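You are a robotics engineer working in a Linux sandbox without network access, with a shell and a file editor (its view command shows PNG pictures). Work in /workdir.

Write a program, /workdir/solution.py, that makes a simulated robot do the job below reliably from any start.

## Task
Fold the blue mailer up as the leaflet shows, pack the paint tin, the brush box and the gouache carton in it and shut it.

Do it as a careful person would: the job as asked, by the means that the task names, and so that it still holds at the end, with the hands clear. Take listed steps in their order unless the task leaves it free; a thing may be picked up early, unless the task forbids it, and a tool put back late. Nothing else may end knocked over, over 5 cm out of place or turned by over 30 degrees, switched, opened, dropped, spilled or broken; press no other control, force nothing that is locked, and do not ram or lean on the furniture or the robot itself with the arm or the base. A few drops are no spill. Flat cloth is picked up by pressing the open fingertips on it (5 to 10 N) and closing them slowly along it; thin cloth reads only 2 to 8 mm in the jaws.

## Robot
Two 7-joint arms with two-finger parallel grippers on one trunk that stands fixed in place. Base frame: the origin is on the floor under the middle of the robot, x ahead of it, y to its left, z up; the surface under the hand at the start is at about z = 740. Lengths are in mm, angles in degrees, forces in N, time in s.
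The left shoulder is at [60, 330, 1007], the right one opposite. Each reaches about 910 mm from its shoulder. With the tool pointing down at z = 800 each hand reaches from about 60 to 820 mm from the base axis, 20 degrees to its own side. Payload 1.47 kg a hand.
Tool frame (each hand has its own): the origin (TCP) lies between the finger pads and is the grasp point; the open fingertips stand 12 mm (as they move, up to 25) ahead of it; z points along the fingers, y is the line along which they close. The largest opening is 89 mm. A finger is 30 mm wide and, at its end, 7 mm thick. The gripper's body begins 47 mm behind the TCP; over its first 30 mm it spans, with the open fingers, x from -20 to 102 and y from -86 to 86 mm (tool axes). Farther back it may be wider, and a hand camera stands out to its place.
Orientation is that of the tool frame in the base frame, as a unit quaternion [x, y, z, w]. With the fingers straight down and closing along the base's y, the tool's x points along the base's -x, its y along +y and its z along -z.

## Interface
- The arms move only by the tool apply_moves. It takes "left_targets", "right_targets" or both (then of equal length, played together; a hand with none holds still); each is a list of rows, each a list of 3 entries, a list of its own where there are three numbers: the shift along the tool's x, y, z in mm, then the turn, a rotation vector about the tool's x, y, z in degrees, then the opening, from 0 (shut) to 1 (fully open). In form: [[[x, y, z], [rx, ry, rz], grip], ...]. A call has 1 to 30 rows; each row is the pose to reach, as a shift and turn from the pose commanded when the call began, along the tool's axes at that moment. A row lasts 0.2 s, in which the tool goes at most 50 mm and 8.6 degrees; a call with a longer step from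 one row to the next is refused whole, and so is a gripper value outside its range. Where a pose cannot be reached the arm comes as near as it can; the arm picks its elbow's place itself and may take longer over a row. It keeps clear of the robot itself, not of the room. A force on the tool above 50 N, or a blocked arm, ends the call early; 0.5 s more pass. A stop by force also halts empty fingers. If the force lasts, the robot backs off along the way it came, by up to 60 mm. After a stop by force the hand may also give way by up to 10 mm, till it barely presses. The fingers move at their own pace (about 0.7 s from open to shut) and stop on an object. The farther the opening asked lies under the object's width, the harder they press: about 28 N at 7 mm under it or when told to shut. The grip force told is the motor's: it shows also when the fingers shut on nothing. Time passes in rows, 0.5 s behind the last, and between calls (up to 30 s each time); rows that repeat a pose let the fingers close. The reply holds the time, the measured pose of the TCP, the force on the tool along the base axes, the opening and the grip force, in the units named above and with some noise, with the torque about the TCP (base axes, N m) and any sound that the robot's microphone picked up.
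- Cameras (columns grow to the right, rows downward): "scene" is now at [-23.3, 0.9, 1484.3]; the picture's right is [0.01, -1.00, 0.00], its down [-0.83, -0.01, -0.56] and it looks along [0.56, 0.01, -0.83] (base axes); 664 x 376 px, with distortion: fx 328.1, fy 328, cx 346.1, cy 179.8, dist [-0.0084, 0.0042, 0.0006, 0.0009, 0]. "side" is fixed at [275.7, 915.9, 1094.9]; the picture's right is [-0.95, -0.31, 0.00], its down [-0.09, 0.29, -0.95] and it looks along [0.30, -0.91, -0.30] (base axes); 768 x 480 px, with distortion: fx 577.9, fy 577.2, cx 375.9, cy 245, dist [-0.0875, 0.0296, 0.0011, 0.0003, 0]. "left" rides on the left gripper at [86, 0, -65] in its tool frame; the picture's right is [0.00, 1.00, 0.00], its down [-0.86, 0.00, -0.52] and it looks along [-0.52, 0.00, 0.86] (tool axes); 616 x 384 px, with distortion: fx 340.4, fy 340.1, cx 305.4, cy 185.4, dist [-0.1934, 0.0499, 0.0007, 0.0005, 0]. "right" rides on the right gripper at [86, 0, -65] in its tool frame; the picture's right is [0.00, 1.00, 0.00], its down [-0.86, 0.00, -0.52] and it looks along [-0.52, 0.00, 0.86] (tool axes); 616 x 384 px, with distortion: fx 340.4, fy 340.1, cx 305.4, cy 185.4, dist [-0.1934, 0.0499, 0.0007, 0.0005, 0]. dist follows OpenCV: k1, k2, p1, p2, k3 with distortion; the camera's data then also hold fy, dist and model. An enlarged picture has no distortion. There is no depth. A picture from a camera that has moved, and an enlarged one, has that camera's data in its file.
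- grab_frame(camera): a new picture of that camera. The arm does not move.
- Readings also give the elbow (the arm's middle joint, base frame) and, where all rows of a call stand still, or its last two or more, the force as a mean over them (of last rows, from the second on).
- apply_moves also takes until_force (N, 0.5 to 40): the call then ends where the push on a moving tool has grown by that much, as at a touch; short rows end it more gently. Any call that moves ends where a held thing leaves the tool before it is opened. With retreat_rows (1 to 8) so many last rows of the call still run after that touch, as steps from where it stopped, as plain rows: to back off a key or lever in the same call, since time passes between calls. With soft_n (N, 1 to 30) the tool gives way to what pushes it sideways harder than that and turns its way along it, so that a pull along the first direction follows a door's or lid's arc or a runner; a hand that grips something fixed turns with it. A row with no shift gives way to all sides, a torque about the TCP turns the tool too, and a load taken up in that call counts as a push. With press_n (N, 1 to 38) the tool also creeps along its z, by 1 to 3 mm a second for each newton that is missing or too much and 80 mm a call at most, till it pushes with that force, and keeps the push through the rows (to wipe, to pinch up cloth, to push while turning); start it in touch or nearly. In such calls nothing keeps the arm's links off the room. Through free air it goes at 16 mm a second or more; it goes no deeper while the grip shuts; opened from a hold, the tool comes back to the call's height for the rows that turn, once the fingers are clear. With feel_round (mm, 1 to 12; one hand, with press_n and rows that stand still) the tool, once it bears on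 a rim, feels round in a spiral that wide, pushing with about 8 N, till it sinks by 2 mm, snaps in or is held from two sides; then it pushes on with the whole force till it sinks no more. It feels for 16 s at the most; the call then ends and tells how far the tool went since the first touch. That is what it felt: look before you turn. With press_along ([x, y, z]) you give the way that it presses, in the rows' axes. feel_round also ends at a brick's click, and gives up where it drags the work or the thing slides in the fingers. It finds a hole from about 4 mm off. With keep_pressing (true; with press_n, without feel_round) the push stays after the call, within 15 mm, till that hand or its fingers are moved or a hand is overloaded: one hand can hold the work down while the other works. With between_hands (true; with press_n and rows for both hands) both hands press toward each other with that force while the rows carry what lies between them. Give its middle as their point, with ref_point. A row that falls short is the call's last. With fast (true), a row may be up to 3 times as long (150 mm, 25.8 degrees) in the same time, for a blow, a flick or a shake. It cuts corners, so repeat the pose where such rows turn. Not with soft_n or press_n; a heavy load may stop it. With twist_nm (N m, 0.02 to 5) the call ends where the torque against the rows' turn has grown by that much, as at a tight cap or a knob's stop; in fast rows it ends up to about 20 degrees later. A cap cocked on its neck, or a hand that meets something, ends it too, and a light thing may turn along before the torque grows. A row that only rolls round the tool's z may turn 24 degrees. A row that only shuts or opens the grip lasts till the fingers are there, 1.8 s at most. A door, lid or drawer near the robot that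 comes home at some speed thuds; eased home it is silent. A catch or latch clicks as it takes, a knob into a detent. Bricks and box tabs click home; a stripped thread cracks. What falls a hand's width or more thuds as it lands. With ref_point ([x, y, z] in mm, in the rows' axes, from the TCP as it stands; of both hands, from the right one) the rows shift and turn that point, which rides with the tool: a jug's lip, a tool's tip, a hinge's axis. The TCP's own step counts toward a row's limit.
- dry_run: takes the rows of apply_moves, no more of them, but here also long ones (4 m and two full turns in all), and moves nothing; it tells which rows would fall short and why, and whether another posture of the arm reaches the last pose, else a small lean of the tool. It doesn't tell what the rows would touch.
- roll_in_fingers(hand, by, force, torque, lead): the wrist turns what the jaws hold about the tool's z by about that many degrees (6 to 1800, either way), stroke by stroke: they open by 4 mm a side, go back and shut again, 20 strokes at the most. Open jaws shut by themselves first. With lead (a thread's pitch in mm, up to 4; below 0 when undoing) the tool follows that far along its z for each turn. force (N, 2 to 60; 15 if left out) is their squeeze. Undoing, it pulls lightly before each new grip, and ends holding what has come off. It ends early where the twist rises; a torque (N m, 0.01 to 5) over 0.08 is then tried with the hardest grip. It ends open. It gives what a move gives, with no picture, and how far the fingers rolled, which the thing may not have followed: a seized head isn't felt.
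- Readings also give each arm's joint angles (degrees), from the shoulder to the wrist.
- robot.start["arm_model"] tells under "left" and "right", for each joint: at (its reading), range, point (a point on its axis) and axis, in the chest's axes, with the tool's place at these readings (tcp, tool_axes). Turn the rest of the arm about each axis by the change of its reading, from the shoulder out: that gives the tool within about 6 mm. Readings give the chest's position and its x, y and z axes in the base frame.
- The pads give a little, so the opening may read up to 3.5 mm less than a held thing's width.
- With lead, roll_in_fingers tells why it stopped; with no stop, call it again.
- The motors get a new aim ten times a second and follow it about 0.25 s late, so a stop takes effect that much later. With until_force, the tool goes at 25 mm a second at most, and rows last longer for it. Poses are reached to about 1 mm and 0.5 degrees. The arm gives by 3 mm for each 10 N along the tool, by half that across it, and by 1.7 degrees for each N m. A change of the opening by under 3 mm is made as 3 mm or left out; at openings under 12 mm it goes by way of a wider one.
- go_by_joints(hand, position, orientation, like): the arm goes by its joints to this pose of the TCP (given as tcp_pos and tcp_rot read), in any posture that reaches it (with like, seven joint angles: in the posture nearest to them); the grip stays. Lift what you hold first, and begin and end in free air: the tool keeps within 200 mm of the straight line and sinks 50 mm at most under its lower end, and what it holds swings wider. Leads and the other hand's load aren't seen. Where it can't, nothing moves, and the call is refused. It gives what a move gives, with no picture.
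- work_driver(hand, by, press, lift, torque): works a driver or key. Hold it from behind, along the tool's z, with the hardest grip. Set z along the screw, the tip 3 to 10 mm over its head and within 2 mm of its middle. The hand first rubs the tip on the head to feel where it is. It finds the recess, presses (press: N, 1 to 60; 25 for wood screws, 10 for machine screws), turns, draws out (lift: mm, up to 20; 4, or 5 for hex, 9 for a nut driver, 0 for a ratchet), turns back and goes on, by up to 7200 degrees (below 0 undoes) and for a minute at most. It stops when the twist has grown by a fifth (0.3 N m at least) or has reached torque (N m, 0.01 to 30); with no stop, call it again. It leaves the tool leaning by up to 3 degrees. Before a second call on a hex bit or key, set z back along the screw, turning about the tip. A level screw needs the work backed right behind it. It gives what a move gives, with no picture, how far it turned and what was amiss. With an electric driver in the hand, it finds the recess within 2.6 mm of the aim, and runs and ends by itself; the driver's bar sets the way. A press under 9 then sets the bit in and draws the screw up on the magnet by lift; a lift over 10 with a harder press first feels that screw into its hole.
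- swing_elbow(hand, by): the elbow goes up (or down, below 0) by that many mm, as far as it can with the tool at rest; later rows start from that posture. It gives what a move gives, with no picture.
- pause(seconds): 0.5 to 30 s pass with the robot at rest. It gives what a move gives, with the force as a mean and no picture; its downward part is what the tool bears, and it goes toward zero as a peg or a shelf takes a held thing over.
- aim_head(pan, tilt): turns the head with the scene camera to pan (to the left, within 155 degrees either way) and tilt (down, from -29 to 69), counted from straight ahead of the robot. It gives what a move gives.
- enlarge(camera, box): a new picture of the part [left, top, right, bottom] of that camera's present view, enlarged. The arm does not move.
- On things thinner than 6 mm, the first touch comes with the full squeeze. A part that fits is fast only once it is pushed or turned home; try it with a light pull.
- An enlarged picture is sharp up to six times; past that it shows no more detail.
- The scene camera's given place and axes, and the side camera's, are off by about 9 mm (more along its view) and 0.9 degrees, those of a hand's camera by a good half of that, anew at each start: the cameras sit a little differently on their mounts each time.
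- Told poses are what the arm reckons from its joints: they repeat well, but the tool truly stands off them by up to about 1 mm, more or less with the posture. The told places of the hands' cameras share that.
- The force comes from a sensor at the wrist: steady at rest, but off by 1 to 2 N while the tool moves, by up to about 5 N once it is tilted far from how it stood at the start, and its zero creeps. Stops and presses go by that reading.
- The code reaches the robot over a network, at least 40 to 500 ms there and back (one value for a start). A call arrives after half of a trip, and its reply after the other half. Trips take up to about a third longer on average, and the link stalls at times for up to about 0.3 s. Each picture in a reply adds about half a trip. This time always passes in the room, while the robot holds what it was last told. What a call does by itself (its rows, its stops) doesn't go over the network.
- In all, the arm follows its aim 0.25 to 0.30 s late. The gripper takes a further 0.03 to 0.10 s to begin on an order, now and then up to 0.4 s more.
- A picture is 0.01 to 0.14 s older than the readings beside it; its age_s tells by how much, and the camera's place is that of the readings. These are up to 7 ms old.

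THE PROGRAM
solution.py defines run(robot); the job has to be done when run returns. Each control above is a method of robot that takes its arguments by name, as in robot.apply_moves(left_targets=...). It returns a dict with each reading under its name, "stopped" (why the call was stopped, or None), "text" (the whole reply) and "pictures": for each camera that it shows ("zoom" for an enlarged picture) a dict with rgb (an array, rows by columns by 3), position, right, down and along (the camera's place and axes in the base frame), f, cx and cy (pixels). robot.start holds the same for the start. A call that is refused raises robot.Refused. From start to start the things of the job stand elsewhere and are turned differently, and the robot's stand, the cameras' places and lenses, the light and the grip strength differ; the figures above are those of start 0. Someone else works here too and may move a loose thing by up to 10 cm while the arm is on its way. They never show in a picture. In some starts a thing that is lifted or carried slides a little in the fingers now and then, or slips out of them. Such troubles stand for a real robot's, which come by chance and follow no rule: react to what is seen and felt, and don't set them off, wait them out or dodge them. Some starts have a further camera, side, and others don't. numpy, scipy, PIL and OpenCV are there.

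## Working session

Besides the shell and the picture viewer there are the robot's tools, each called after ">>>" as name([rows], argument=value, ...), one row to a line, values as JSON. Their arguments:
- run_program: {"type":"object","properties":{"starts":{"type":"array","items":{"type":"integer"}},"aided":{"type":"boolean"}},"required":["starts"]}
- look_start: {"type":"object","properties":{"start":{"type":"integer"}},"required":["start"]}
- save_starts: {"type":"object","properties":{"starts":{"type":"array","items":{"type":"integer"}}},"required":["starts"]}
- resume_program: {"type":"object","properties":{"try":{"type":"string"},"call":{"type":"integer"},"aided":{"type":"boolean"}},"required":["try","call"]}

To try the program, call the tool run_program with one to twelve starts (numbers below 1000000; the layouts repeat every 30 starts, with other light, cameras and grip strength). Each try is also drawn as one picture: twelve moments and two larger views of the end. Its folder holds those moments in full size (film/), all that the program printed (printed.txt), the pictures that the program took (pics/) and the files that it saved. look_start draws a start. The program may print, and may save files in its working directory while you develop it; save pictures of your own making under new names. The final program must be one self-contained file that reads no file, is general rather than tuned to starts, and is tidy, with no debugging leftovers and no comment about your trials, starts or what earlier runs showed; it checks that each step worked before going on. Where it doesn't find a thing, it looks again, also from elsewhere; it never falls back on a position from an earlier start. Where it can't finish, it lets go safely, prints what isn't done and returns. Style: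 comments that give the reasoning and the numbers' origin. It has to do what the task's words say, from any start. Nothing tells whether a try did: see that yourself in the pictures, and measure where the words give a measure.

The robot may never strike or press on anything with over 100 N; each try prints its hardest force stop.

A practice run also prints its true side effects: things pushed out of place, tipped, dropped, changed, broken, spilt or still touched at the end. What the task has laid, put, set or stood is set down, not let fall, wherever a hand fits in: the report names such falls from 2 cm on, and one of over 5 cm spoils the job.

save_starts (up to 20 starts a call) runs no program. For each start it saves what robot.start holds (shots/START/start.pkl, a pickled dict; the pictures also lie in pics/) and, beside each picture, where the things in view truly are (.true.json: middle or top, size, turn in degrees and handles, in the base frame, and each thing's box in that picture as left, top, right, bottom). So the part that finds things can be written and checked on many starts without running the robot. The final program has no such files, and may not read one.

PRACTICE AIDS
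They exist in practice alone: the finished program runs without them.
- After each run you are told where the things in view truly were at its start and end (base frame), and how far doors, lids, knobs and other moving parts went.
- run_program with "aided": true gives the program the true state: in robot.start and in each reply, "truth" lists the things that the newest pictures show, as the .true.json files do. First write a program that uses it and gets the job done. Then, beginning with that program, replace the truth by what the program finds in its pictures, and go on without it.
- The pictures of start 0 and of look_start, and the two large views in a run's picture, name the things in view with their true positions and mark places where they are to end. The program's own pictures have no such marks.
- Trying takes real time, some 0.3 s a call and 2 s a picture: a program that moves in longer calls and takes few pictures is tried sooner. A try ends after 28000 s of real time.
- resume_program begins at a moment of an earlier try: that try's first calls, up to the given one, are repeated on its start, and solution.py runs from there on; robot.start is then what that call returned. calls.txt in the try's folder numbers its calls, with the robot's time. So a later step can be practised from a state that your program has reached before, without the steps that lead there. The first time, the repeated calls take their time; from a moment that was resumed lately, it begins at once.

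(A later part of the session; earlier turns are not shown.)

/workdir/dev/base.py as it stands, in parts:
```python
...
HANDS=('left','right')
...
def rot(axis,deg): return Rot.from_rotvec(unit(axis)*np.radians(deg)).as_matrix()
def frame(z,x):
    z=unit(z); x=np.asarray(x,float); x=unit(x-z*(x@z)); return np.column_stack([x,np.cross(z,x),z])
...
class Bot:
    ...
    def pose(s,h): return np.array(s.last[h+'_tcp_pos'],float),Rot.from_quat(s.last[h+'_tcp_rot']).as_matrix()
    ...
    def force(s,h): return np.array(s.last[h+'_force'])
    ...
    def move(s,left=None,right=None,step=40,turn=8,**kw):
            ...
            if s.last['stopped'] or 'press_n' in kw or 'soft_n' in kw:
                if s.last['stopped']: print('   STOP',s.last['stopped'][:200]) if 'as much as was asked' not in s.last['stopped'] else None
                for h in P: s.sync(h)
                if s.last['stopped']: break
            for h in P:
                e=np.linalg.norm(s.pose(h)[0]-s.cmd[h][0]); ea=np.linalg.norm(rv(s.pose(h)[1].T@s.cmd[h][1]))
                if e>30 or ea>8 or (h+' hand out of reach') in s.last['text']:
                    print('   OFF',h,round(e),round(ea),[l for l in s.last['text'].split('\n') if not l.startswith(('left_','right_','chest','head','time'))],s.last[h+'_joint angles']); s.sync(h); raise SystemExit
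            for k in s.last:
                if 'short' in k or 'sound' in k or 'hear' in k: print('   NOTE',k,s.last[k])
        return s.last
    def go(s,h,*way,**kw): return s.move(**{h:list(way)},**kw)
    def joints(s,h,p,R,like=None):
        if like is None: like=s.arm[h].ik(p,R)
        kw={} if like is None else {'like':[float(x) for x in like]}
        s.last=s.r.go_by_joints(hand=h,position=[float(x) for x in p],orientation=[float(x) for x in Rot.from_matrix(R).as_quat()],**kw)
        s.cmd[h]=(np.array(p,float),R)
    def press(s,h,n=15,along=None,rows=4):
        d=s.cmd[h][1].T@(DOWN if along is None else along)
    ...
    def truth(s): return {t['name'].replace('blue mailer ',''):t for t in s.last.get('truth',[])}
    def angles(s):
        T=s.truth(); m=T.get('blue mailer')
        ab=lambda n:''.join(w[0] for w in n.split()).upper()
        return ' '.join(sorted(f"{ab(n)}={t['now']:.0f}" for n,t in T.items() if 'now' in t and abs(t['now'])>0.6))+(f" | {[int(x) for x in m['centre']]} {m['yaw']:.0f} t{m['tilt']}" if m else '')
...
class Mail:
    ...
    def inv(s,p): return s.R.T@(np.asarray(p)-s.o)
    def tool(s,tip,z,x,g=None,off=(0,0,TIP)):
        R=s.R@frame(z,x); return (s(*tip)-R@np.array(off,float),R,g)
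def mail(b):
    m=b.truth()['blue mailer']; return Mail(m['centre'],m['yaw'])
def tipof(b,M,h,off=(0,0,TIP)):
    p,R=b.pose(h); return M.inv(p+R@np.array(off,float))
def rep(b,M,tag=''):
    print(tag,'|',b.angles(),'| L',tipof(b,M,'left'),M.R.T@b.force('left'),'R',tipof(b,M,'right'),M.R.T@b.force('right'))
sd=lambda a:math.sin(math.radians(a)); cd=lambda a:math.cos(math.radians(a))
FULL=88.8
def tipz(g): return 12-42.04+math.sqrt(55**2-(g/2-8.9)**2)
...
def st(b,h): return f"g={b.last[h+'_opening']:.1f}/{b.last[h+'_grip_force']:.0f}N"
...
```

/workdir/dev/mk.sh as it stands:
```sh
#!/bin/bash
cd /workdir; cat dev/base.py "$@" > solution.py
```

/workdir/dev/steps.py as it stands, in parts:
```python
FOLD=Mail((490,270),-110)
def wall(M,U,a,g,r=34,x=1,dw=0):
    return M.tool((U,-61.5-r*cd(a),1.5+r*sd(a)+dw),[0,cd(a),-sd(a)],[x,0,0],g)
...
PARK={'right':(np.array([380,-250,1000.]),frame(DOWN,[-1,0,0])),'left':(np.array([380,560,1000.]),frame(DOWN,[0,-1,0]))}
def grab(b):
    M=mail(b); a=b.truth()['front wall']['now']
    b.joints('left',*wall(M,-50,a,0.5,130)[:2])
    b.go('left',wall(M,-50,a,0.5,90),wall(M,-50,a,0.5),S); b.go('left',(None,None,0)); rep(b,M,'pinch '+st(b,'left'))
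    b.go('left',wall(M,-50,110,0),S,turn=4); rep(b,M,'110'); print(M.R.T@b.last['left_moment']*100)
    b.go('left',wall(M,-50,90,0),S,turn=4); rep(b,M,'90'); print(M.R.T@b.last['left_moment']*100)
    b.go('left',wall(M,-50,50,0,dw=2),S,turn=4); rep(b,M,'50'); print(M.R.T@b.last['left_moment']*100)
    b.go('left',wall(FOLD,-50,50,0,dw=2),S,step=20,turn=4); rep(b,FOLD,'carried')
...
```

View /workdir/runs/024_start0/film.png

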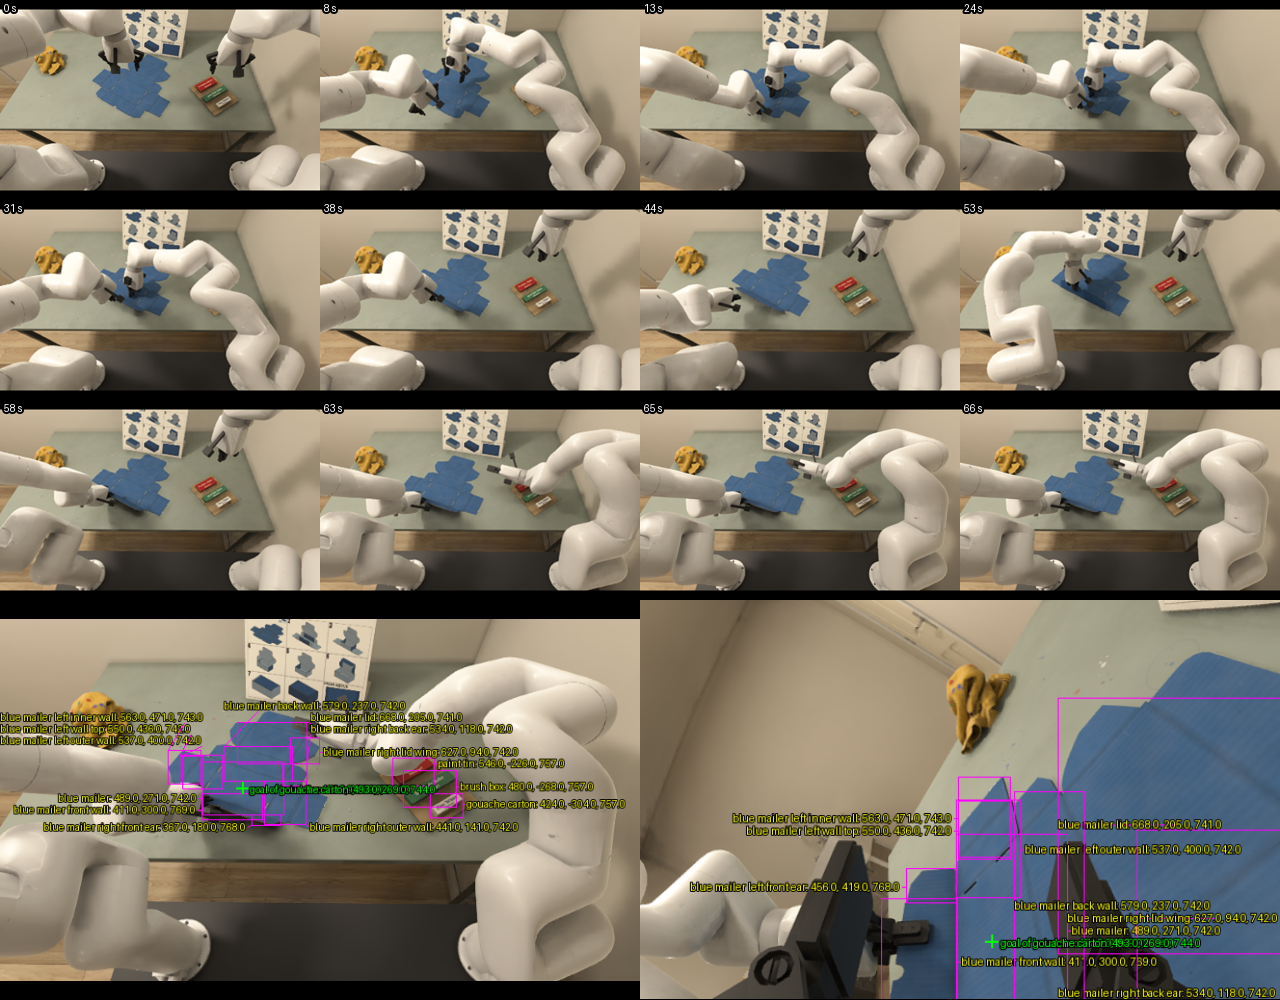

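>>> resume_program(try="024_start0", call=16, aided=true)

```text
start 0: the program ran to its end; ended at 103 s after 16 calls; force stops 1, the hardest at 50 N; side effects: kit mailer front is still touched; picture: runs/025_start0/film.png
truly, at the start (base frame, mm): blue mailer middle [510.0, 226.0, 741.0], turned -120.0 degrees; paint tin middle [546.0, -226.0, 757.0], turned -57.0 degrees; blue mailer inside top [514.0, 224.0, 743.0], turned -120.0 degrees; brush box middle [480.0, -268.0, 757.0], turned -57.0 degrees; gouache carton middle [424.0, -304.0, 757.0], turned -57.0 degrees; blue mailer right front ear middle [365.0, 163.0, 741.0], turned to -0.0 degrees (shut 90.0, open 0.0); blue mailer right outer wall middle [441.0, 107.0, 741.0], turned to 0.0 degrees (shut 90.0, open 0.0); blue mailer right wall top middle [422.0, 74.0, 741.0], turned to 0.0 degrees (shut 90.0, open 0.0); blue mailer front wall middle [427.0, 274.0, 741.0], turned to 0.0 degrees (shut 90.0, open 0.0); goods board middle [487.0, -264.0, 744.0], turned -57.0 degrees; blue mailer right inner wall middle [404.0, 42.0, 741.0], turned to 0.0 degrees (shut 90.0, open 0.0); blue mailer right back ear middle [529.0, 69.0, 741.0], turned to 0.0 degrees (shut 90.0, open 0.0); blue mailer back wall middle [594.0, 178.0, 741.0], turned to -0.0 degrees (shut 90.0, open 0.0); blue mailer left front ear middle [492.0, 384.0, 741.0], turned to -0.0 degrees (shut 90.0, open 0.0); blue mailer left outer wall middle [579.0, 346.0, 741.0], turned to 0.0 degrees (shut 90.0, open 0.0); blue mailer right lid wing middle [617.0, 29.0, 741.0], turned to 0.0 degrees (shut 90.0, open 0.0)
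truly, at the end (base frame, mm): blue mailer middle [524.0, 221.0, 741.0], turned -120.0 degrees; paint tin middle [546.0, -226.0, 757.0], turned -57.0 degrees; blue mailer inside top [527.0, 219.0, 743.0], turned -120.0 degrees; brush box middle [480.0, -268.0, 757.0], turned -57.0 degrees; gouache carton middle [424.0, -304.0, 757.0], turned -57.0 degrees; blue mailer front wall middle [485.0, 244.0, 772.0], turned to 118.1 degrees (shut 90.0, open 0.0); blue mailer left front ear middle [548.0, 355.0, 771.0], turned to 0.0 degrees (shut 90.0, open 0.0); blue mailer left outer wall middle [593.0, 341.0, 742.0], turned to 0.1 degrees (shut 90.0, open 0.0); blue mailer left wall top middle [612.0, 374.0, 742.0], turned to -0.0 degrees (shut 90.0, open 0.0); blue mailer back wall middle [607.0, 173.0, 742.0], turned to -0.0 degrees (shut 90.0, open 0.0); blue mailer left back ear middle [670.0, 284.0, 742.0], turned to 0.6 degrees (shut 90.0, open 0.0); blue mailer left inner wall middle [631.0, 406.0, 742.0], turned to 0.0 degrees (shut 90.0, open 0.0); blue mailer right front ear middle [420.0, 134.0, 771.0], turned to 0.0 degrees (shut 90.0, open 0.0); blue mailer right outer wall middle [455.0, 102.0, 742.0], turned to 0.0 degrees (shut 90.0, open 0.0); blue mailer right back ear middle [542.0, 64.0, 742.0], turned to 0.1 degrees (shut 90.0, open 0.0); blue mailer lid middle [689.0, 126.0, 742.0], turned to 0.0 degrees (shut 90.0, open 0.0)
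truly, parts that move: blue mailer right front ear turns from 90 (shut) to 0 (open) degrees: -0 at the start, -0 to -0 on the way, 0 at the end; blue mailer right outer wall turns from 90 (shut) to 0 (open) degrees: 0 at the start, 0 to 0 on the way, 0 at the end; blue mailer right wall top turns from 90 (shut) to 0 (open) degrees: 0 at the start, 0 to 0 on the way, 0 at the end; blue mailer front wall turns from 90 (shut) to 0 (open) degrees: 0 at the start, 0 to 118.1 on the way, 118.1 at the end; blue mailer right inner wall turns from 90 (shut) to 0 (open) degrees: 0 at the start, 0 to 0 on the way, -0 at the end; blue mailer right back ear turns from 90 (shut) to 0 (open) degrees: 0 at the start, 0 to 0.1 on the way, 0.1 at the end; blue mailer back wall turns from 90 (shut) to 0 (open) degrees: -0 at the start, -0.1 to 2.3 on the way, -0 at the end; blue mailer left front ear turns from 90 (shut) to 0 (open) degrees: -0 at the start, -0 to -0 on the way, 0 at the end
110 0 reached 107 M0.20 | at 95 M0.12 zero -0.03 tilt 3 | set 54.9 later 54.9
110 15 reached 110 M0.16 | at 95 M0.12 zero -0.03 tilt 0 | set 64.2 later 64.2
   OFF left 15 12 ['left hand out of reach, approached as far as the arm can: row 12 (row 12: joint 6 at its end (1 is at the shoulder); short by 3.0 mm and 3.0 degrees)', "left joints allow a turn about the tool's z of: [260.0, -100.0]", 'hardest press of base, trunk or arm so far: 31 N', 'stops so far: 2, the hardest at 50 N'] [2.1, 74.0, 28.3, 42.5, 147.5, -96.2, 82.8]
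```

```bash
cd /workdir && python3 - <<'E'
s=open('dev/base.py').read()
s=s.replace("""            for k in s.last:
                if 'short' in k or 'sound' in k or 'hear' in k: print('   NOTE',k,s.last[k])
""","""            s.notes()
""")
s=s.replace("""        s.cmd[h]=(np.array(p,float),R)
    def press(""","""        s.cmd[h]=(np.array(p,float),R); s.notes()
    def notes(s):
        for l in s.last['text'].split('\\n'):
            if ('hardest press' in l and l!=getattr(s,'hp','')) or 'sound' in l or 'hear' in l or 'click' in l: print('   NOTE',l[:150],s.last['time_s'])
            if 'hardest press' in l: s.hp=l
    def press(""")
open('dev/base.py','w').write(s)
E
cat > dev/e9.py <<'E'
def run(robot):
    b=Bot(robot); b.notes(); M=mail(b); h='left'
    fw=lambda: b.truth()['front wall']['now']
    def mom():
        p,R=b.pose(h); r=M.inv(p)-[0,-61.5,1.5]; r[0]=0
        return (M.R.T@b.last['left_moment'])[0]+np.cross(r/1000,M.R.T@b.force(h))[0]
    b.joints(h,*wall(M,-50,75,0.8,130)[:2]); print(b.last['left_joint angles']); a3=fw()
    for a,t in ((140,0),(140,10),(140,30),(140,60),(45,0)):
        M=mail(b); e=max(a3,65); b.go(h,wall(M,-50,e,0.8,r=110),wall(M,-50,e,0.8,r=40)); b.go(h,(None,None,0))
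        b.go(h,wall(M,-50,a,0,r=40),S,S,turn=8); m0=mom()
        for i in range(int(t//10)): b.last=robot.pause(seconds=10)
        m1=mom(); a1=fw(); tl=b.truth()['blue mailer']['tilt']
        e=110 if a>100 else a
        b.go(h,wall(M,-50,e,0,r=40)); b.go(h,(None,None,0.8),wall(M,-50,e-10,0.8,r=110)); a2=fw(); b.last=robot.pause(seconds=10); a3=fw()
        print(a,t,f'reached {a1:.0f} tilt {tl} M{m0:.2f}>{m1:.2f} | set {a2:.1f} later {a3:.1f}')
E
dev/mk.sh dev/steps.py dev/e9.py
```

```text
(no output)
```

>>> resume_program(try="024_start0", call=13, aided=true)

```text
start 0: the program ran to its end; ended at 250 s after 41 calls; force stops 1, the hardest at 50 N; side effects: none; picture: runs/026_start0/film.png
truly, at the start (base frame, mm): blue mailer middle [510.0, 226.0, 741.0], turned -120.0 degrees; paint tin middle [546.0, -226.0, 757.0], turned -57.0 degrees; blue mailer inside top [514.0, 224.0, 743.0], turned -120.0 degrees; brush box middle [480.0, -268.0, 757.0], turned -57.0 degrees; gouache carton middle [424.0, -304.0, 757.0], turned -57.0 degrees; blue mailer right front ear middle [365.0, 163.0, 741.0], turned to -0.0 degrees (shut 90.0, open 0.0); blue mailer right outer wall middle [441.0, 107.0, 741.0], turned to 0.0 degrees (shut 90.0, open 0.0); blue mailer right wall top middle [422.0, 74.0, 741.0], turned to 0.0 degrees (shut 90.0, open 0.0); blue mailer front wall middle [427.0, 274.0, 741.0], turned to 0.0 degrees (shut 90.0, open 0.0); goods board middle [487.0, -264.0, 744.0], turned -57.0 degrees; blue mailer right inner wall middle [404.0, 42.0, 741.0], turned to 0.0 degrees (shut 90.0, open 0.0); blue mailer right back ear middle [529.0, 69.0, 741.0], turned to 0.0 degrees (shut 90.0, open 0.0); blue mailer back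 wall middle [594.0, 178.0, 741.0], turned to -0.0 degrees (shut 90.0, open 0.0); blue mailer left front ear middle [492.0, 384.0, 741.0], turned to -0.0 degrees (shut 90.0, open 0.0); blue mailer left outer wall middle [579.0, 346.0, 741.0], turned to 0.0 degrees (shut 90.0, open 0.0); blue mailer right lid wing middle [617.0, 29.0, 741.0], turned to 0.0 degrees (shut 90.0, open 0.0)
truly, at the end (base frame, mm): blue mailer middle [517.0, 226.0, 742.0], turned -120.0 degrees; paint tin middle [546.0, -226.0, 757.0], turned -57.0 degrees; blue mailer inside top [521.0, 224.0, 743.0], turned -120.0 degrees; brush box middle [480.0, -268.0, 757.0], turned -57.0 degrees; gouache carton middle [424.0, -304.0, 757.0], turned -57.0 degrees; blue mailer front wall middle [452.0, 264.0, 773.0], turned to 65.8 degrees (shut 90.0, open 0.0); blue mailer left front ear middle [517.0, 374.0, 772.0], turned to -0.9 degrees (shut 90.0, open 0.0); blue mailer right front ear middle [388.0, 154.0, 772.0], turned to -0.9 degrees (shut 90.0, open 0.0); blue mailer left outer wall middle [587.0, 345.0, 742.0], turned to 0.3 degrees (shut 90.0, open 0.0); blue mailer left wall top middle [606.0, 378.0, 742.0], turned to -0.0 degrees (shut 90.0, open 0.0); blue mailer left inner wall middle [625.0, 410.0, 742.0], turned to -0.0 degrees (shut 90.0, open 0.0); blue mailer right outer wall middle [448.0, 107.0, 742.0], turned to 0.0 degrees (shut 90.0, open 0.0); blue mailer back wall middle [600.0, 177.0, 742.0], turned to -0.1 degrees (shut 90.0, open 0.0); blue mailer left back ear middle [663.0, 288.0, 742.0], turned to 0.2 degrees (shut 90.0, open 0.0); blue mailer right wall top middle [428.0, 74.0, 742.0], turned to 0.2 degrees (shut 90.0, open 0.0); blue mailer right inner wall middle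 [410.0, 42.0, 742.0], turned to 0.1 degrees (shut 90.0, open 0.0)
truly, parts that move: blue mailer right front ear turns from 90 (shut) to 0 (open) degrees: -0 at the start, -6.7 to -0 on the way, -0.9 at the end; blue mailer right outer wall turns from 90 (shut) to 0 (open) degrees: 0 at the start, 0 to 0 on the way, 0 at the end; blue mailer right wall top turns from 90 (shut) to 0 (open) degrees: 0 at the start, 0 to 0.3 on the way, 0.2 at the end; blue mailer front wall turns from 90 (shut) to 0 (open) degrees: 0 at the start, 0 to 139.5 on the way, 65.8 at the end; blue mailer right inner wall turns from 90 (shut) to 0 (open) degrees: 0 at the start, 0 to 0.1 on the way, 0.1 at the end; blue mailer right back ear turns from 90 (shut) to 0 (open) degrees: 0 at the start, 0 to 0 on the way, 0 at the end; blue mailer back wall turns from 90 (shut) to 0 (open) degrees: -0 at the start, -0.3 to 0.4 on the way, -0.1 at the end; blue mailer left front ear turns from 90 (shut) to 0 (open) degrees: -0 at the start, -6.7 to -0 on the way, -0.9 at the end
   NOTE hardest press of base, trunk or arm so far: 31 N 38.0
[-1.4, -17.1, 0.2, 152.3, 14.0, 32.8, -131.2]
140 0 reached 139 tilt 0 M0.34>0.34 | set 71.9 later 71.9
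140 10 reached 140 tilt 0 M0.44>0.38 | set 82.9 later 82.9
140 30 reached 139 tilt 0 M0.41>0.33 | set 82.9 later 82.9
140 60 reached 139 tilt 0 M0.47>0.38 | set 82.9 later 82.9
45 0 reached 45 tilt 0 M-0.17>-0.17 | set 65.8 later 65.8
```

```bash
cd /workdir && cat > dev/e9.py <<'E'
def run(robot):
    b=Bot(robot); M=mail(b); h='left'
    fw=lambda: b.truth()['front wall']['now']
    b.joints(h,*wall(M,-50,75,0.8,130)[:2]); a3=fw()
    for seq in (((110,2),),((110,3),),((110,8),),((48,1),(110,8)),((40,3),(110,8)),((30,5),),((90,8),),((110,8),)):
        M=mail(b); e=max(a3,62); b.go(h,wall(M,-50,e,0.8,r=100),wall(M,-50,e,0.8,r=40)); b.go(h,(None,None,0))
        for a,t in seq:
            b.go(h,wall(M,-50,a,0,r=40),*[S]*(5*t-3),turn=8)
        e=min(a,85); b.go(h,wall(M,-50,e,0,r=40),(None,None,0.8),wall(M,-50,e,0.8,r=100)); a3=fw()
        print(seq,f'set {a3:.1f}')
E
dev/mk.sh dev/steps.py dev/e9.py
```

```text
(no output)
```

>>> resume_program(try="024_start0", call=13, aided=true)

```text
start 0: the program ran to its end; ended at 122 s after 29 calls; force stops 0; side effects: kit mailer front is still touched; picture: runs/027_start0/film.png
truly, at the start (base frame, mm): blue mailer middle [510.0, 226.0, 741.0], turned -120.0 degrees; paint tin middle [546.0, -226.0, 757.0], turned -57.0 degrees; blue mailer inside top [514.0, 224.0, 743.0], turned -120.0 degrees; brush box middle [480.0, -268.0, 757.0], turned -57.0 degrees; gouache carton middle [424.0, -304.0, 757.0], turned -57.0 degrees; blue mailer right front ear middle [365.0, 163.0, 741.0], turned to -0.0 degrees (shut 90.0, open 0.0); blue mailer right outer wall middle [441.0, 107.0, 741.0], turned to 0.0 degrees (shut 90.0, open 0.0); blue mailer right wall top middle [422.0, 74.0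, 741.0], turned to 0.0 degrees (shut 90.0, open 0.0); blue mailer front wall middle [427.0, 274.0, 741.0], turned to 0.0 degrees (shut 90.0, open 0.0); goods board middle [487.0, -264.0, 744.0], turned -57.0 degrees; blue mailer right inner wall middle [404.0, 42.0, 741.0], turned to 0.0 degrees (shut 90.0, open 0.0); blue mailer right back ear middle [529.0, 69.0, 741.0], turned to 0.0 degrees (shut 90.0, open 0.0); blue mailer back wall middle [594.0, 178.0, 741.0], turned to -0.0 degrees (shut 90.0, open 0.0); blue mailer left front ear middle [492.0, 384.0, 741.0], turned to -0.0 degrees (shut 90.0, open 0.0); blue mailer left outer wall middle [579.0, 346.0, 741.0], turned to 0.0 degrees (shut 90.0, open 0.0); blue mailer right lid wing middle [617.0, 29.0, 741.0], turned to 0.0 degrees (shut 90.0, open 0.0)
truly, at the end (base frame, mm): blue mailer middle [529.0, 219.0, 742.0], turned -120.0 degrees; paint tin middle [546.0, -226.0, 757.0], turned -57.0 degrees; blue mailer inside top [532.0, 217.0, 743.0], turned -120.0 degrees; brush box middle [480.0, -268.0, 757.0], turned -57.0 degrees; gouache carton middle [424.0, -304.0, 757.0], turned -57.0 degrees; blue mailer front wall middle [452.0, 263.0, 762.0], turned to 37.5 degrees (shut 90.0, open 0.0); blue mailer left front ear middle [516.0, 373.0, 762.0], turned to 0.0 degrees (shut 90.0, open 0.0); blue mailer left outer wall middle [597.0, 339.0, 742.0], turned to 0.1 degrees (shut 90.0, open 0.0); blue mailer left wall top middle [616.0, 371.0, 742.0], turned to -0.0 degrees (shut 90.0, open 0.0); blue mailer right front ear middle [389.0, 152.0, 762.0], turned to 0.0 degrees (shut 90.0, open 0.0); blue mailer left inner wall middle [635.0, 404.0, 742.0], turned to 0.0 degrees (shut 90.0, open 0.0);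 blue mailer back wall middle [612.0, 171.0, 742.0], turned to -0.2 degrees (shut 90.0, open 0.0); blue mailer right outer wall middle [460.0, 99.0, 742.0], turned to 0.0 degrees (shut 90.0, open 0.0); blue mailer left back ear middle [674.0, 282.0, 742.0], turned to 0.2 degrees (shut 90.0, open 0.0); blue mailer right wall top middle [441.0, 66.0, 742.0], turned to -0.0 degrees (shut 90.0, open 0.0); blue mailer right back ear middle [547.0, 61.0, 742.0], turned to 0.0 degrees (shut 90.0, open 0.0)
truly, parts that move: blue mailer right front ear turns from 90 (shut) to 0 (open) degrees: -0 at the start, -0 to -0 on the way, 0 at the end; blue mailer right outer wall turns from 90 (shut) to 0 (open) degrees: 0 at the start, 0 to 0.1 on the way, 0 at the end; blue mailer right wall top turns from 90 (shut) to 0 (open) degrees: 0 at the start, 0 to 0 on the way, -0 at the end; blue mailer front wall turns from 90 (shut) to 0 (open) degrees: 0 at the start, 0 to 109.6 on the way, 37.5 at the end; blue mailer right inner wall turns from 90 (shut) to 0 (open) degrees: 0 at the start, 0 to 0 on the way, -0 at the end; blue mailer right back ear turns from 90 (shut) to 0 (open) degrees: 0 at the start, 0 to 0 on the way, 0 at the end; blue mailer back wall turns from 90 (shut) to 0 (open) degrees: -0 at the start, -0.2 to 0.1 on the way, -0.2 at the end; blue mailer left front ear turns from 90 (shut) to 0 (open) degrees: -0 at the start, -0 to -0 on the way, 0 at the end
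   NOTE hardest press of base, trunk or arm so far: 31 N 39.3
((110, 2),) set 57.6
((110, 3),) set 62.0
((110, 8),) set 64.0
((48, 1), (110, 8)) set 64.0
((40, 3), (110, 8)) set 64.0
   OFF left 10 7 ['left hand out of reach, approached as far as the arm can: row 5 (row 5: joint 5, 7 at its end (1 is at the shoulder); short by 9.0 mm and 7.0 degrees)', "left joints allow a turn about the tool's z of: [0.0, -360.0]", 'hardest press of base, trunk or arm so far: 31 N', 'stops so far: 2, the hardest at 50 N'] [100.2, 108.2, -62.1, 167.7, 175.0, 104.1, -175.3]
```

```bash
cd /workdir && python3 - <<'E'
s=open('dev/steps.py').read()
a=s.index('def grab(b):')
new='''def grab(b,h='left',U=20):
    M=mail(b)
    b.joints(h,*wall(M,U,75,0.8,130)[:2])
    b.go(h,wall(M,U,75,0.8,100),wall(M,U,75,0.8,40),S); b.go(h,(None,None,0)); rep(b,M,'pinch '+st(b,h))
    b.go(h,wall(M,U,90,0,40),wall(FOLD,U,90,0,40),step=25,turn=6); M=FOLD
    b.go(h,*[wall(M,U,a,0,40) for a in (104,118,132,145)]); b.last=b.r.pause(seconds=8); rep(b,M,'145')
    b.go(h,*[wall(M,U,a,0,40) for a in (132,118,104,85)]); rep(b,M,'85')
def wing(M,th,lam,om,g=0,r=15,s=55,sg=1,shift=(0,0,0)):
    c=np.array([sg*91.7,61.5+68.5*cd(th),1.5+68.5*sd(th)]); l=np.array([0,cd(lam),sd(lam)]); n=np.array([0,-sd(lam),cd(lam)])
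    e=np.array([sg*cd(om),0,0])+n*sd(om); m=-np.array([sg*sd(om),0,0])+n*cd(om)
    return M.tool(c+l*s+e*r+m*max(0,g*FULL/2-1.5)+shift,-e,l,g)
def back(b,H='left',W='right',U=20):
    M=FOLD
    b.joints(W,*wing(M,0,0,40,0.45,shift=(90,0,80))[:2]); print(b.last[W+'_joint angles'])
    b.move(**{H:[wall(M,U,95,0,40,dw=60)],W:[wing(M,0,0,40,0.45,shift=(90,0,-2))]})
    b.go(W,wing(M,0,0,40,0.45,shift=(25,0,-2)),step=15); rep(b,M,'under')
    b.move(**{H:[wall(M,U,85,0,40)],W:[wing(M,0,0,40,0.45)]},step=10); rep(b,M,'in')
    b.go(W,wing(M,0,0,40,0.3),wing(M,0,0,40,0.15),wing(M,0,0,40,0),S,S,S); rep(b,M,'pinch '+st(b,W))
    P=lambda th: wing(M,th,min(90,2.2*th),np.interp(th,[15,45],[40,0]))
    for a,z in ((0,20),(20,45),(45,90),(90,120),(120,140)):
        b.go(W,*[P(t) for t in range(a+5,z+1,5)],S,S,turn=6); rep(b,M,f'{z} '+st(b,W))
    b.last=b.r.pause(seconds=8); b.r.grab_frame(camera='scene')
    b.go(W,*[wing(M,t,l,0) for t,l in ((125,85),(110,80),(95,72),(85,65))],S); rep(b,M,'back')
    b.go(W,(None,None,0.6),S,S,S); p,R=b.cmd[W]; b.go(W,(p-R[:,2]*90,R)); rep(b,M,'free')
'''
open('dev/steps.py','w').write(s[:a]+new)
s=open('dev/base.py').read()
s=s.replace("""    print(tag,'|',b.angles(),'| L',tipof(b,M,'left'),M.R.T@b.force('left'),'R',tipof(b,M,'right'),M.R.T@b.force('right'))""","""    f=lambda x:','.join(f'{a:.0f}' for a in x)
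    print(tag,'|',b.angles(),*[f"| {h[0]} {f(tipof(b,M,h))} F{f(M.R.T@b.force(h))}" for h in HANDS if np.linalg.norm(tipof(b,M,h))<300])""")
open('dev/base.py','w').write(s)
E
cat > dev/e8.py <<'E'
def run(robot):
    b=Bot(robot); b.hp='hardest press of base, trunk or arm so far: 31 N'; grab(b); back(b)
E
dev/mk.sh dev/steps.py dev/e8.py
```

```text
(no output)
```

>>> resume_program(try="024_start0", call=13, aided=true)

```text
start 0: the program ran to its end; ended at 97 s after 22 calls; force stops 0; side effects: kit mailer front is still touched; picture: runs/028_start0/film.png
truly, at the start (base frame, mm): blue mailer middle [510.0, 226.0, 741.0], turned -120.0 degrees; paint tin middle [546.0, -226.0, 757.0], turned -57.0 degrees; blue mailer inside top [514.0, 224.0, 743.0], turned -120.0 degrees; brush box middle [480.0, -268.0, 757.0], turned -57.0 degrees; gouache carton middle [424.0, -304.0, 757.0], turned -57.0 degrees; blue mailer right front ear middle [365.0, 163.0, 741.0], turned to -0.0 degrees (shut 90.0, open 0.0); blue mailer right outer wall middle [441.0, 107.0, 741.0], turned to 0.0 degrees (shut 90.0, open 0.0); blue mailer right wall top middle [422.0, 74.0, 741.0], turned to 0.0 degrees (shut 90.0, open 0.0); blue mailer front wall middle [427.0, 274.0, 741.0], turned to 0.0 degrees (shut 90.0, open 0.0); goods board middle [487.0, -264.0, 744.0], turned -57.0 degrees; blue mailer right inner wall middle [404.0, 42.0, 741.0], turned to 0.0 degrees (shut 90.0, open 0.0); blue mailer right back ear middle [529.0, 69.0, 741.0], turned to 0.0 degrees (shut 90.0, open 0.0); blue mailer back wall middle [594.0, 178.0, 741.0], turned to -0.0 degrees (shut 90.0, open 0.0); blue mailer left front ear middle [492.0, 384.0, 741.0], turned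 to -0.0 degrees (shut 90.0, open 0.0); blue mailer left outer wall middle [579.0, 346.0, 741.0], turned to 0.0 degrees (shut 90.0, open 0.0); blue mailer right lid wing middle [617.0, 29.0, 741.0], turned to 0.0 degrees (shut 90.0, open 0.0)
truly, at the end (base frame, mm): blue mailer middle [491.0, 266.0, 742.0], turned -111.0 degrees; paint tin middle [546.0, -226.0, 757.0], turned -57.0 degrees; blue mailer inside top [494.0, 264.0, 743.0], turned -111.0 degrees; brush box middle [480.0, -268.0, 757.0], turned -57.0 degrees; gouache carton middle [424.0, -304.0, 757.0], turned -57.0 degrees; blue mailer front wall middle [430.0, 289.0, 776.0], turned to 84.9 degrees (shut 90.0, open 0.0); blue mailer right lid wing middle [553.0, 115.0, 860.0], turned to 5.9 degrees (shut 90.0, open 0.0); blue mailer right front ear middle [382.0, 172.0, 774.0], turned to -5.2 degrees (shut 90.0, open 0.0); blue mailer right back ear middle [514.0, 120.0, 772.0], turned to -0.6 degrees (shut 90.0, open 0.0); blue mailer back wall middle [560.0, 238.0, 774.0], turned to 67.3 degrees (shut 90.0, open 0.0); blue mailer right inner wall middle [413.0, 67.0, 743.0], turned to -0.0 degrees (shut 90.0, open 0.0); blue mailer left front ear middle [475.0, 409.0, 774.0], turned to -5.2 degrees (shut 90.0, open 0.0); blue mailer right outer wall middle [440.0, 137.0, 742.0], turned to 0.6 degrees (shut 90.0, open 0.0); blue mailer right wall top middle [426.0, 102.0, 742.0], turned to -0.0 degrees (shut 90.0, open 0.0); blue mailer left outer wall middle [541.0, 394.0, 742.0], turned to 0.5 degrees (shut 90.0, open 0.0); blue mailer lid middle [598.0, 224.0, 858.0], turned to -4.6 degrees (shut 90.0, open 0.0)
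truly, parts that move: blue mailer right front ear turns from 90 (shut) to 0 (open) degrees: -0 at the start, -16.7 to -0 on the way, -5.2 at the end; blue mailer right outer wall turns from 90 (shut) to 0 (open) degrees: 0 at the start, 0 to 2.4 on the way, 0.6 at the end; blue mailer right wall top turns from 90 (shut) to 0 (open) degrees: 0 at the start, 0 to 0 on the way, -0 at the end; blue mailer front wall turns from 90 (shut) to 0 (open) degrees: 0 at the start, 0 to 143.8 on the way, 84.9 at the end; blue mailer right inner wall turns from 90 (shut) to 0 (open) degrees: 0 at the start, 0 to 0 on the way, -0 at the end; blue mailer right back ear turns from 90 (shut) to 0 (open) degrees: 0 at the start, -0.7 to 0 on the way, -0.6 at the end; blue mailer back wall turns from 90 (shut) to 0 (open) degrees: -0 at the start, -0.1 to 125.1 on the way, 67.3 at the end; blue mailer left front ear turns from 90 (shut) to 0 (open) degrees: -0 at the start, -16.7 to -0 on the way, -5.2 at the end
pinch g=3.2/25N | FW=72 | [518, 224, 742] -119 t0 | l 19,-68,46 F-0,1,8
145 | FW=144 LFE=-17 RFE=-17 | [487, 269, 741] -110 t0 | l 20,-26,29 F-0,2,8
85 | FW=86 LFE=-5 RFE=-5 | [489, 268, 742] -110 t0 | l 20,-64,48 F3,-3,13
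[26.9, 26.8, 0.7, 110.5, 87.5, 31.1, -28.0]
under | BW=1 FW=86 L=1 LFE=-5 RFE=-5 RLW=4 | [487, 271, 787] -109 t9 | l 20,-58,102 F-1,-0,-0 | r 116,185,23 F2,1,-1
in | BW=1 FW=92 L=1 LFE=-5 LOW=1 RFE=-5 RLW=5 ROW=2 | [490, 270, 749] -109 t7 | l 19,-63,47 F0,-2,13 | r 92,185,25 F3,0,-1
pinch g=3.5/4N | FW=86 L=-1 LFE=-5 LOW=1 RFE=-5 RLW=38 ROW=1 | [492, 266, 743] -111 t2 | l 20,-62,47 F0,-0,12 | r 102,184,11 F-2,-1,-1
20 g=6.8/6N | BW=13 FW=92 L=17 LFE=-5 LOW=1 RFE=-5 RLW=32 ROW=1 | [491, 266, 749] -112 t7 | l 20,-63,47 F0,-1,12 | r 106,166,72 F-1,6,1
45 g=5.9/5N | BW=13 FW=97 L=65 LFE=-5 RFE=-5 RLW=4 ROW=2 | [489, 266, 755] -112 t12 | l 20,-63,47 F0,-2,13 | r 107,117,108 F-3,6,1
90 g=8.1/10N | BW=68 FW=91 L=28 LFE=-5 RBE=-1 RFE=-5 RLW=-1 ROW=2 | [489, 265, 747] -113 t5 | l 21,-64,47 F-0,-4,13 | r 108,68,128 F-2,5,1
120 g=8.4/11N | BW=102 FW=86 LFE=-5 RFE=-5 RLW=-1 ROW=1 | [489, 265, 741] -113 t0 | l 21,-64,47 F0,-4,14 | r 106,33,120 F-2,4,2
140 g=6.5/6N | BW=125 FW=86 L=-28 LFE=-5 RFE=-5 RLW=-1 ROW=1 | [489, 265, 741] -113 t0 | l 21,-64,47 F1,-4,14 | r 105,12,107 F-1,0,6
back | BW=78 FW=88 L=-14 LFE=-5 RFE=-5 RLW=-1 ROW=1 | [490, 265, 744] -112 t3 | l 21,-63,47 F1,-2,13 | r 106,91,119 F1,2,-1
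free | BW=67 FW=85 L=-5 LFE=-5 RFE=-5 RLW=6 | [491, 266, 742] -111 t0 | l 20,-63,47 F1,-2,12 | r 196,90,120 F0,0,-1
```

```bash
cd /workdir && python3 - <<'E'
s=open('dev/steps.py').read()
s=s.replace("b.go(W,wing(M,0,0,40,0.3),wing(M,0,0,40,0.15),wing(M,0,0,40,0),S,S,S);","b.go(W,wing(M,0,0,40,0.3),wing(M,0,0,40,0.2),S,(wing(M,0,0,40,0)[0],None)); b.go(W,(None,None,0));")
s=s.replace("for a,z in ((0,20),(20,45),(45,90),(90,120),(120,140)):","for a,z in ((0,45),(45,120),(120,150)):")
s=s.replace("((125,85),(110,80),(95,72),(85,65))","((135,85),(120,80),(105,75),(92,70),(85,66))")
s+='''
def repinch(b,h,M,U0,U,x=1):
    b.go(h,(None,None,0.4)); b.go(h,wall(M,U,88,0.4,40,x),S); b.go(h,(None,None,0))
def side_tool(M,sg,u,v,w,lean,g=0):
    """tool leaning outward, jaws in the u-w plane, camera to the front; (u,v,w) is the tip of the inner finger's back"""
    R=M.R@frame([-sg*sd(lean),0,-cd(lean)],[0,-1,0]); side=np.sign(R[:,1]@(M.R@[-sg*cd(lean),0,sd(lean)]))
    return (M(sg*u,v,w)-R@np.array([0,side*(g/2+6.3),tipz(g)]),R,g/FULL)
def ear(b,h,M,sg,sv):
    E=lambda a,d,w=30: side_tool(M,sg,99.3+a,sv*(63-d),w,55)
    b.go(h,E(90,-28,70),E(42,-28),S)
    b.go(h,E(42,-10),E(35,17),E(19,33),E(1,40),E(-15,44),E(-35,44),step=10); b.last=b.r.pause(seconds=6); rep(b,M,f'ear {sv}')
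    b.go(h,E(20,40),E(90,40,70)); rep(b,M,'rel')
def side(b,h,H,M,sg,U,x=1):
    T=lambda u,w,lean=50,g=0,v=-15: side_tool(M,sg,u,v,w,lean,g)
    p,R,_=wall(M,U,90,0,40,x); Q=rot(M.v,-5*sg); c=M(-sg*103,0,0)
    b.move(**{h:[T(275,60),T(270,12)],H:[(c+Q@(p-c),Q@R)]}); b.go(h,T(232,12),step=20); rep(b,M,'under')
    b.go(H,(p,R)); rep(b,M,'down')
    b.go(h,*[T(102.5+128*cd(a)+1.5*sd(a),1.5+128*sd(a)) for a in range(10,91,10)],S,step=15); rep(b,M,'up')
    b.go(h,*[T(100-48*sd(c),75+48*cd(c),50*(1-c/90),min(75,c)) for c in range(0,91,15)],S,step=12); rep(b,M,'over')
    b.go(h,T(55,55,0,75),T(55,32,0,75),S,step=8); rep(b,M,'down')
    b.go(h,(None,None,0)); rep(b,M,'shut '+st(b,h)); b.r.grab_frame(camera='scene')
    b.go(h,(None,None,0.5)); b.go(h,(b.cmd[h][0]+UP*100,None)); rep(b,M,'free')
'''
open('dev/steps.py','w').write(s)
E
cat > dev/e8.py <<'E'
def run(robot):
    b=Bot(robot); b.hp='hardest press of base, trunk or arm so far: 31 N'; grab(b); back(b)
    M=mail(b); repinch(b,'left',M,20,-45); M=mail(b)
    b.joints('right',*side_tool(M,1,200,-90,100,55)[:2]); print(b.last['right_joint angles'])
    ear(b,'right',M,1,-1); ear(b,'right',M,1,1)
E
dev/mk.sh dev/steps.py dev/e8.py
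```

```text
(no output)
```

>>> resume_program(try="024_start0", call=13, aided=true)

```text
start 0: the program ran to its end; ended at 143 s after 33 calls; force stops 0; side effects: kit mailer front is still touched; picture: runs/029_start0/film.png
truly, at the start (base frame, mm): blue mailer middle [510.0, 226.0, 741.0], turned -120.0 degrees; paint tin middle [546.0, -226.0, 757.0], turned -57.0 degrees; blue mailer inside top [514.0, 224.0, 743.0], turned -120.0 degrees; brush box middle [480.0, -268.0, 757.0], turned -57.0 degrees; gouache carton middle [424.0, -304.0, 757.0], turned -57.0 degrees; blue mailer right front ear middle [365.0, 163.0, 741.0], turned to -0.0 degrees (shut 90.0, open 0.0); blue mailer right outer wall middle [441.0, 107.0, 741.0], turned to 0.0 degrees (shut 90.0, open 0.0); blue mailer right wall top middle [422.0, 74.0, 741.0], turned to 0.0 degrees (shut 90.0, open 0.0); blue mailer front wall middle [427.0, 274.0, 741.0], turned to 0.0 degrees (shut 90.0, open 0.0); goods board middle [487.0, -264.0, 744.0], turned -57.0 degrees; blue mailer right inner wall middle [404.0, 42.0, 741.0], turned to 0.0 degrees (shut 90.0, open 0.0); blue mailer right back ear middle [529.0, 69.0, 741.0], turned to 0.0 degrees (shut 90.0, open 0.0); blue mailer back wall middle [594.0, 178.0, 741.0], turned to -0.0 degrees (shut 90.0, open 0.0); blue mailer left front ear middle [492.0, 384.0, 741.0], turned to -0.0 degrees (shut 90.0, open 0.0); blue mailer left outer wall middle [579.0, 346.0, 741.0], turned to 0.0 degrees (shut 90.0, open 0.0); blue mailer right lid wing middle [617.0, 29.0, 741.0], turned to 0.0 degrees (shut 90.0, open 0.0)
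truly, at the end (base frame, mm): blue mailer middle [490.0, 267.0, 742.0], turned -111.0 degrees; paint tin middle [546.0, -226.0, 757.0], turned -57.0 degrees; blue mailer inside top [493.0, 266.0, 743.0], turned -111.0 degrees; brush box middle [480.0, -268.0, 757.0], turned -57.0 degrees; gouache carton middle [424.0, -304.0, 757.0], turned -57.0 degrees; blue mailer front wall middle [431.0, 290.0, 776.0], turned to 87.9 degrees (shut 90.0, open 0.0); blue mailer right inner wall middle [413.0, 68.0, 742.0], turned to -0.0 degrees (shut 90.0, open 0.0); blue mailer right wall top middle [426.0, 103.0, 742.0], turned to 0.0 degrees (shut 90.0, open 0.0); blue mailer left front ear middle [475.0, 409.0, 775.0], turned to -5.7 degrees (shut 90.0, open 0.0); blue mailer right outer wall middle [440.0, 138.0, 742.0], turned to 0.2 degrees (shut 90.0, open 0.0); blue mailer right back ear middle [496.0, 152.0, 782.0], turned to 79.7 degrees (shut 90.0, open 0.0); blue mailer left outer wall middle [539.0, 396.0, 742.0], turned to 0.1 degrees (shut 90.0, open 0.0); blue mailer right front ear middle [420.0, 183.0, 776.0], turned to 82.5 degrees (shut 90.0, open 0.0); blue mailer right lid wing middle [557.0, 115.0, 857.0], turned to 5.0 degrees (shut 90.0, open 0.0); blue mailer back wall middle [558.0, 241.0, 774.0], turned to 70.1 degrees (shut 90.0, open 0.0); blue mailer left wall top middle [553.0, 431.0, 742.0], turned to -0.0 degrees (shut 90.0, open 0.0)
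truly, parts that move: blue mailer right front ear turns from 90 (shut) to 0 (open) degrees: -0 at the start, -17.3 to 141 on the way, 82.5 at the end; blue mailer right outer wall turns from 90 (shut) to 0 (open) degrees: 0 at the start, 0 to 2.5 on the way, 0.2 at the end; blue mailer right wall top turns from 90 (shut) to 0 (open) degrees: 0 at the start, 0 to 0 on the way, 0 at the end; blue mailer front wall turns from 90 (shut) to 0 (open) degrees: 0 at the start, 0 to 144 on the way, 87.9 at the end; blue mailer right inner wall turns from 90 (shut) to 0 (open) degrees: 0 at the start, 0 to 0 on the way, -0 at the end; blue mailer right back ear turns from 90 (shut) to 0 (open) degrees: 0 at the start, -5.5 to 136.4 on the way, 79.7 at the end; blue mailer back wall turns from 90 (shut) to 0 (open) degrees: -0 at the start, -0.1 to 138.3 on the way, 70.1 at the end; blue mailer left front ear turns from 90 (shut) to 0 (open) degrees: -0 at the start, -17.3 to -0 on the way, -5.7 at the end
pinch g=3.2/25N | FW=72 | [518, 225, 741] -119 t0 | l 19,-68,46 F-1,1,8
145 | FW=144 LFE=-17 RFE=-17 | [487, 270, 741] -110 t0 | l 20,-26,29 F0,1,7
85 | FW=86 LFE=-6 RFE=-6 | [489, 269, 742] -110 t0 | l 20,-64,48 F1,-3,13
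[27.1, 26.8, 0.3, 110.5, 87.9, 31.3, -27.9]
under | BW=2 FW=86 L=2 LFE=-6 RFE=-6 RLW=4 | [488, 272, 786] -109 t9 | l 19,-58,102 F-2,-1,0 | r 116,185,24 F2,1,-1
in | BW=2 FW=93 L=2 LFE=-6 LOW=1 RFE=-6 RLW=4 ROW=2 | [490, 271, 749] -109 t7 | l 19,-63,48 F-0,-3,13 | r 92,186,26 F3,1,-1
pinch g=2.7/14N | FW=86 L=-1 LFE=-6 LOW=1 RFE=-6 RLW=40 ROW=1 | [492, 266, 743] -111 t2 | l 21,-62,47 F1,-0,10 | r 103,184,12 F-2,-1,-0
45 g=3.2/13N | BW=12 FW=98 L=67 LFE=-6 RFE=-6 ROW=2 | [489, 265, 755] -112 t13 | l 21,-64,47 F2,-2,12 | r 107,118,110 F-3,6,1
120 g=3.2/13N | BW=107 FW=86 L=-15 LFE=-6 RFE=-6 RLW=-2 ROW=1 | [488, 264, 741] -113 t0 | l 21,-65,47 F2,-4,13 | r 106,34,121 F-4,4,2
150 g=3.2/14N | BW=137 FW=86 L=-46 LFE=-6 RBE=-2 RFE=-6 RLW=-3 | [488, 264, 741] -113 t0 | l 21,-65,47 F1,-3,13 | r 104,5,102 F1,-2,11
back | BW=79 FW=87 L=-14 LFE=-6 RBE=-1 RFE=-6 RLW=-2 | [490, 265, 743] -112 t2 | l 22,-63,46 F4,-2,12 | r 106,92,121 F-3,0,-2
free | BW=76 FW=85 L=-14 LFE=-6 RBE=-1 RFE=-6 RLW=5 | [491, 267, 741] -111 t0 | l 21,-63,47 F2,-1,11 | r 196,90,120 F0,1,-1
[46.6, 20.9, -0.1, 153.7, -24.0, -50.0, -87.3]
ear -1 | BW=70 FW=88 LFE=-6 RBE=-1 RFE=141 RLW=5 | [489, 267, 742] -111 t0 | l -45,-62,42 F-1,-1,-0 | r 68,-19,24 F1,1,-0
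rel | BW=70 FW=88 LBE=-1 LFE=-6 RBE=-1 RFE=82 | [490, 267, 742] -111 t0 | l -45,-62,42 F-0,-0,0 | r 192,-23,65 F0,0,-1
ear 1 | BW=71 FW=88 L=-14 LFE=-6 RBE=136 RFE=82 RLW=5 | [490, 267, 742] -111 t0 | l -45,-62,42 F-0,0,0 | r 69,20,25 F1,0,-1
rel | BW=70 FW=88 LFE=-6 RBE=80 RFE=82 RLW=5 | [490, 267, 742] -111 t0 | l -45,-62,42 F-0,-0,0 | r 192,23,64 F0,0,-1
```

```bash
cd /workdir && cat > dev/e8.py <<'E'
def run(robot):
    b=Bot(robot); b.grip['left']=0; b.hp='hardest press of base, trunk or arm so far: 31 N'
    M=mail(b); side(b,'right','left',M,1,-45)
E
dev/mk.sh dev/steps.py dev/e8.py; tail -2 runs/029_start0/calls.txt
```

```text
45 140.1 s pause
46 142.7 s apply_moves
```

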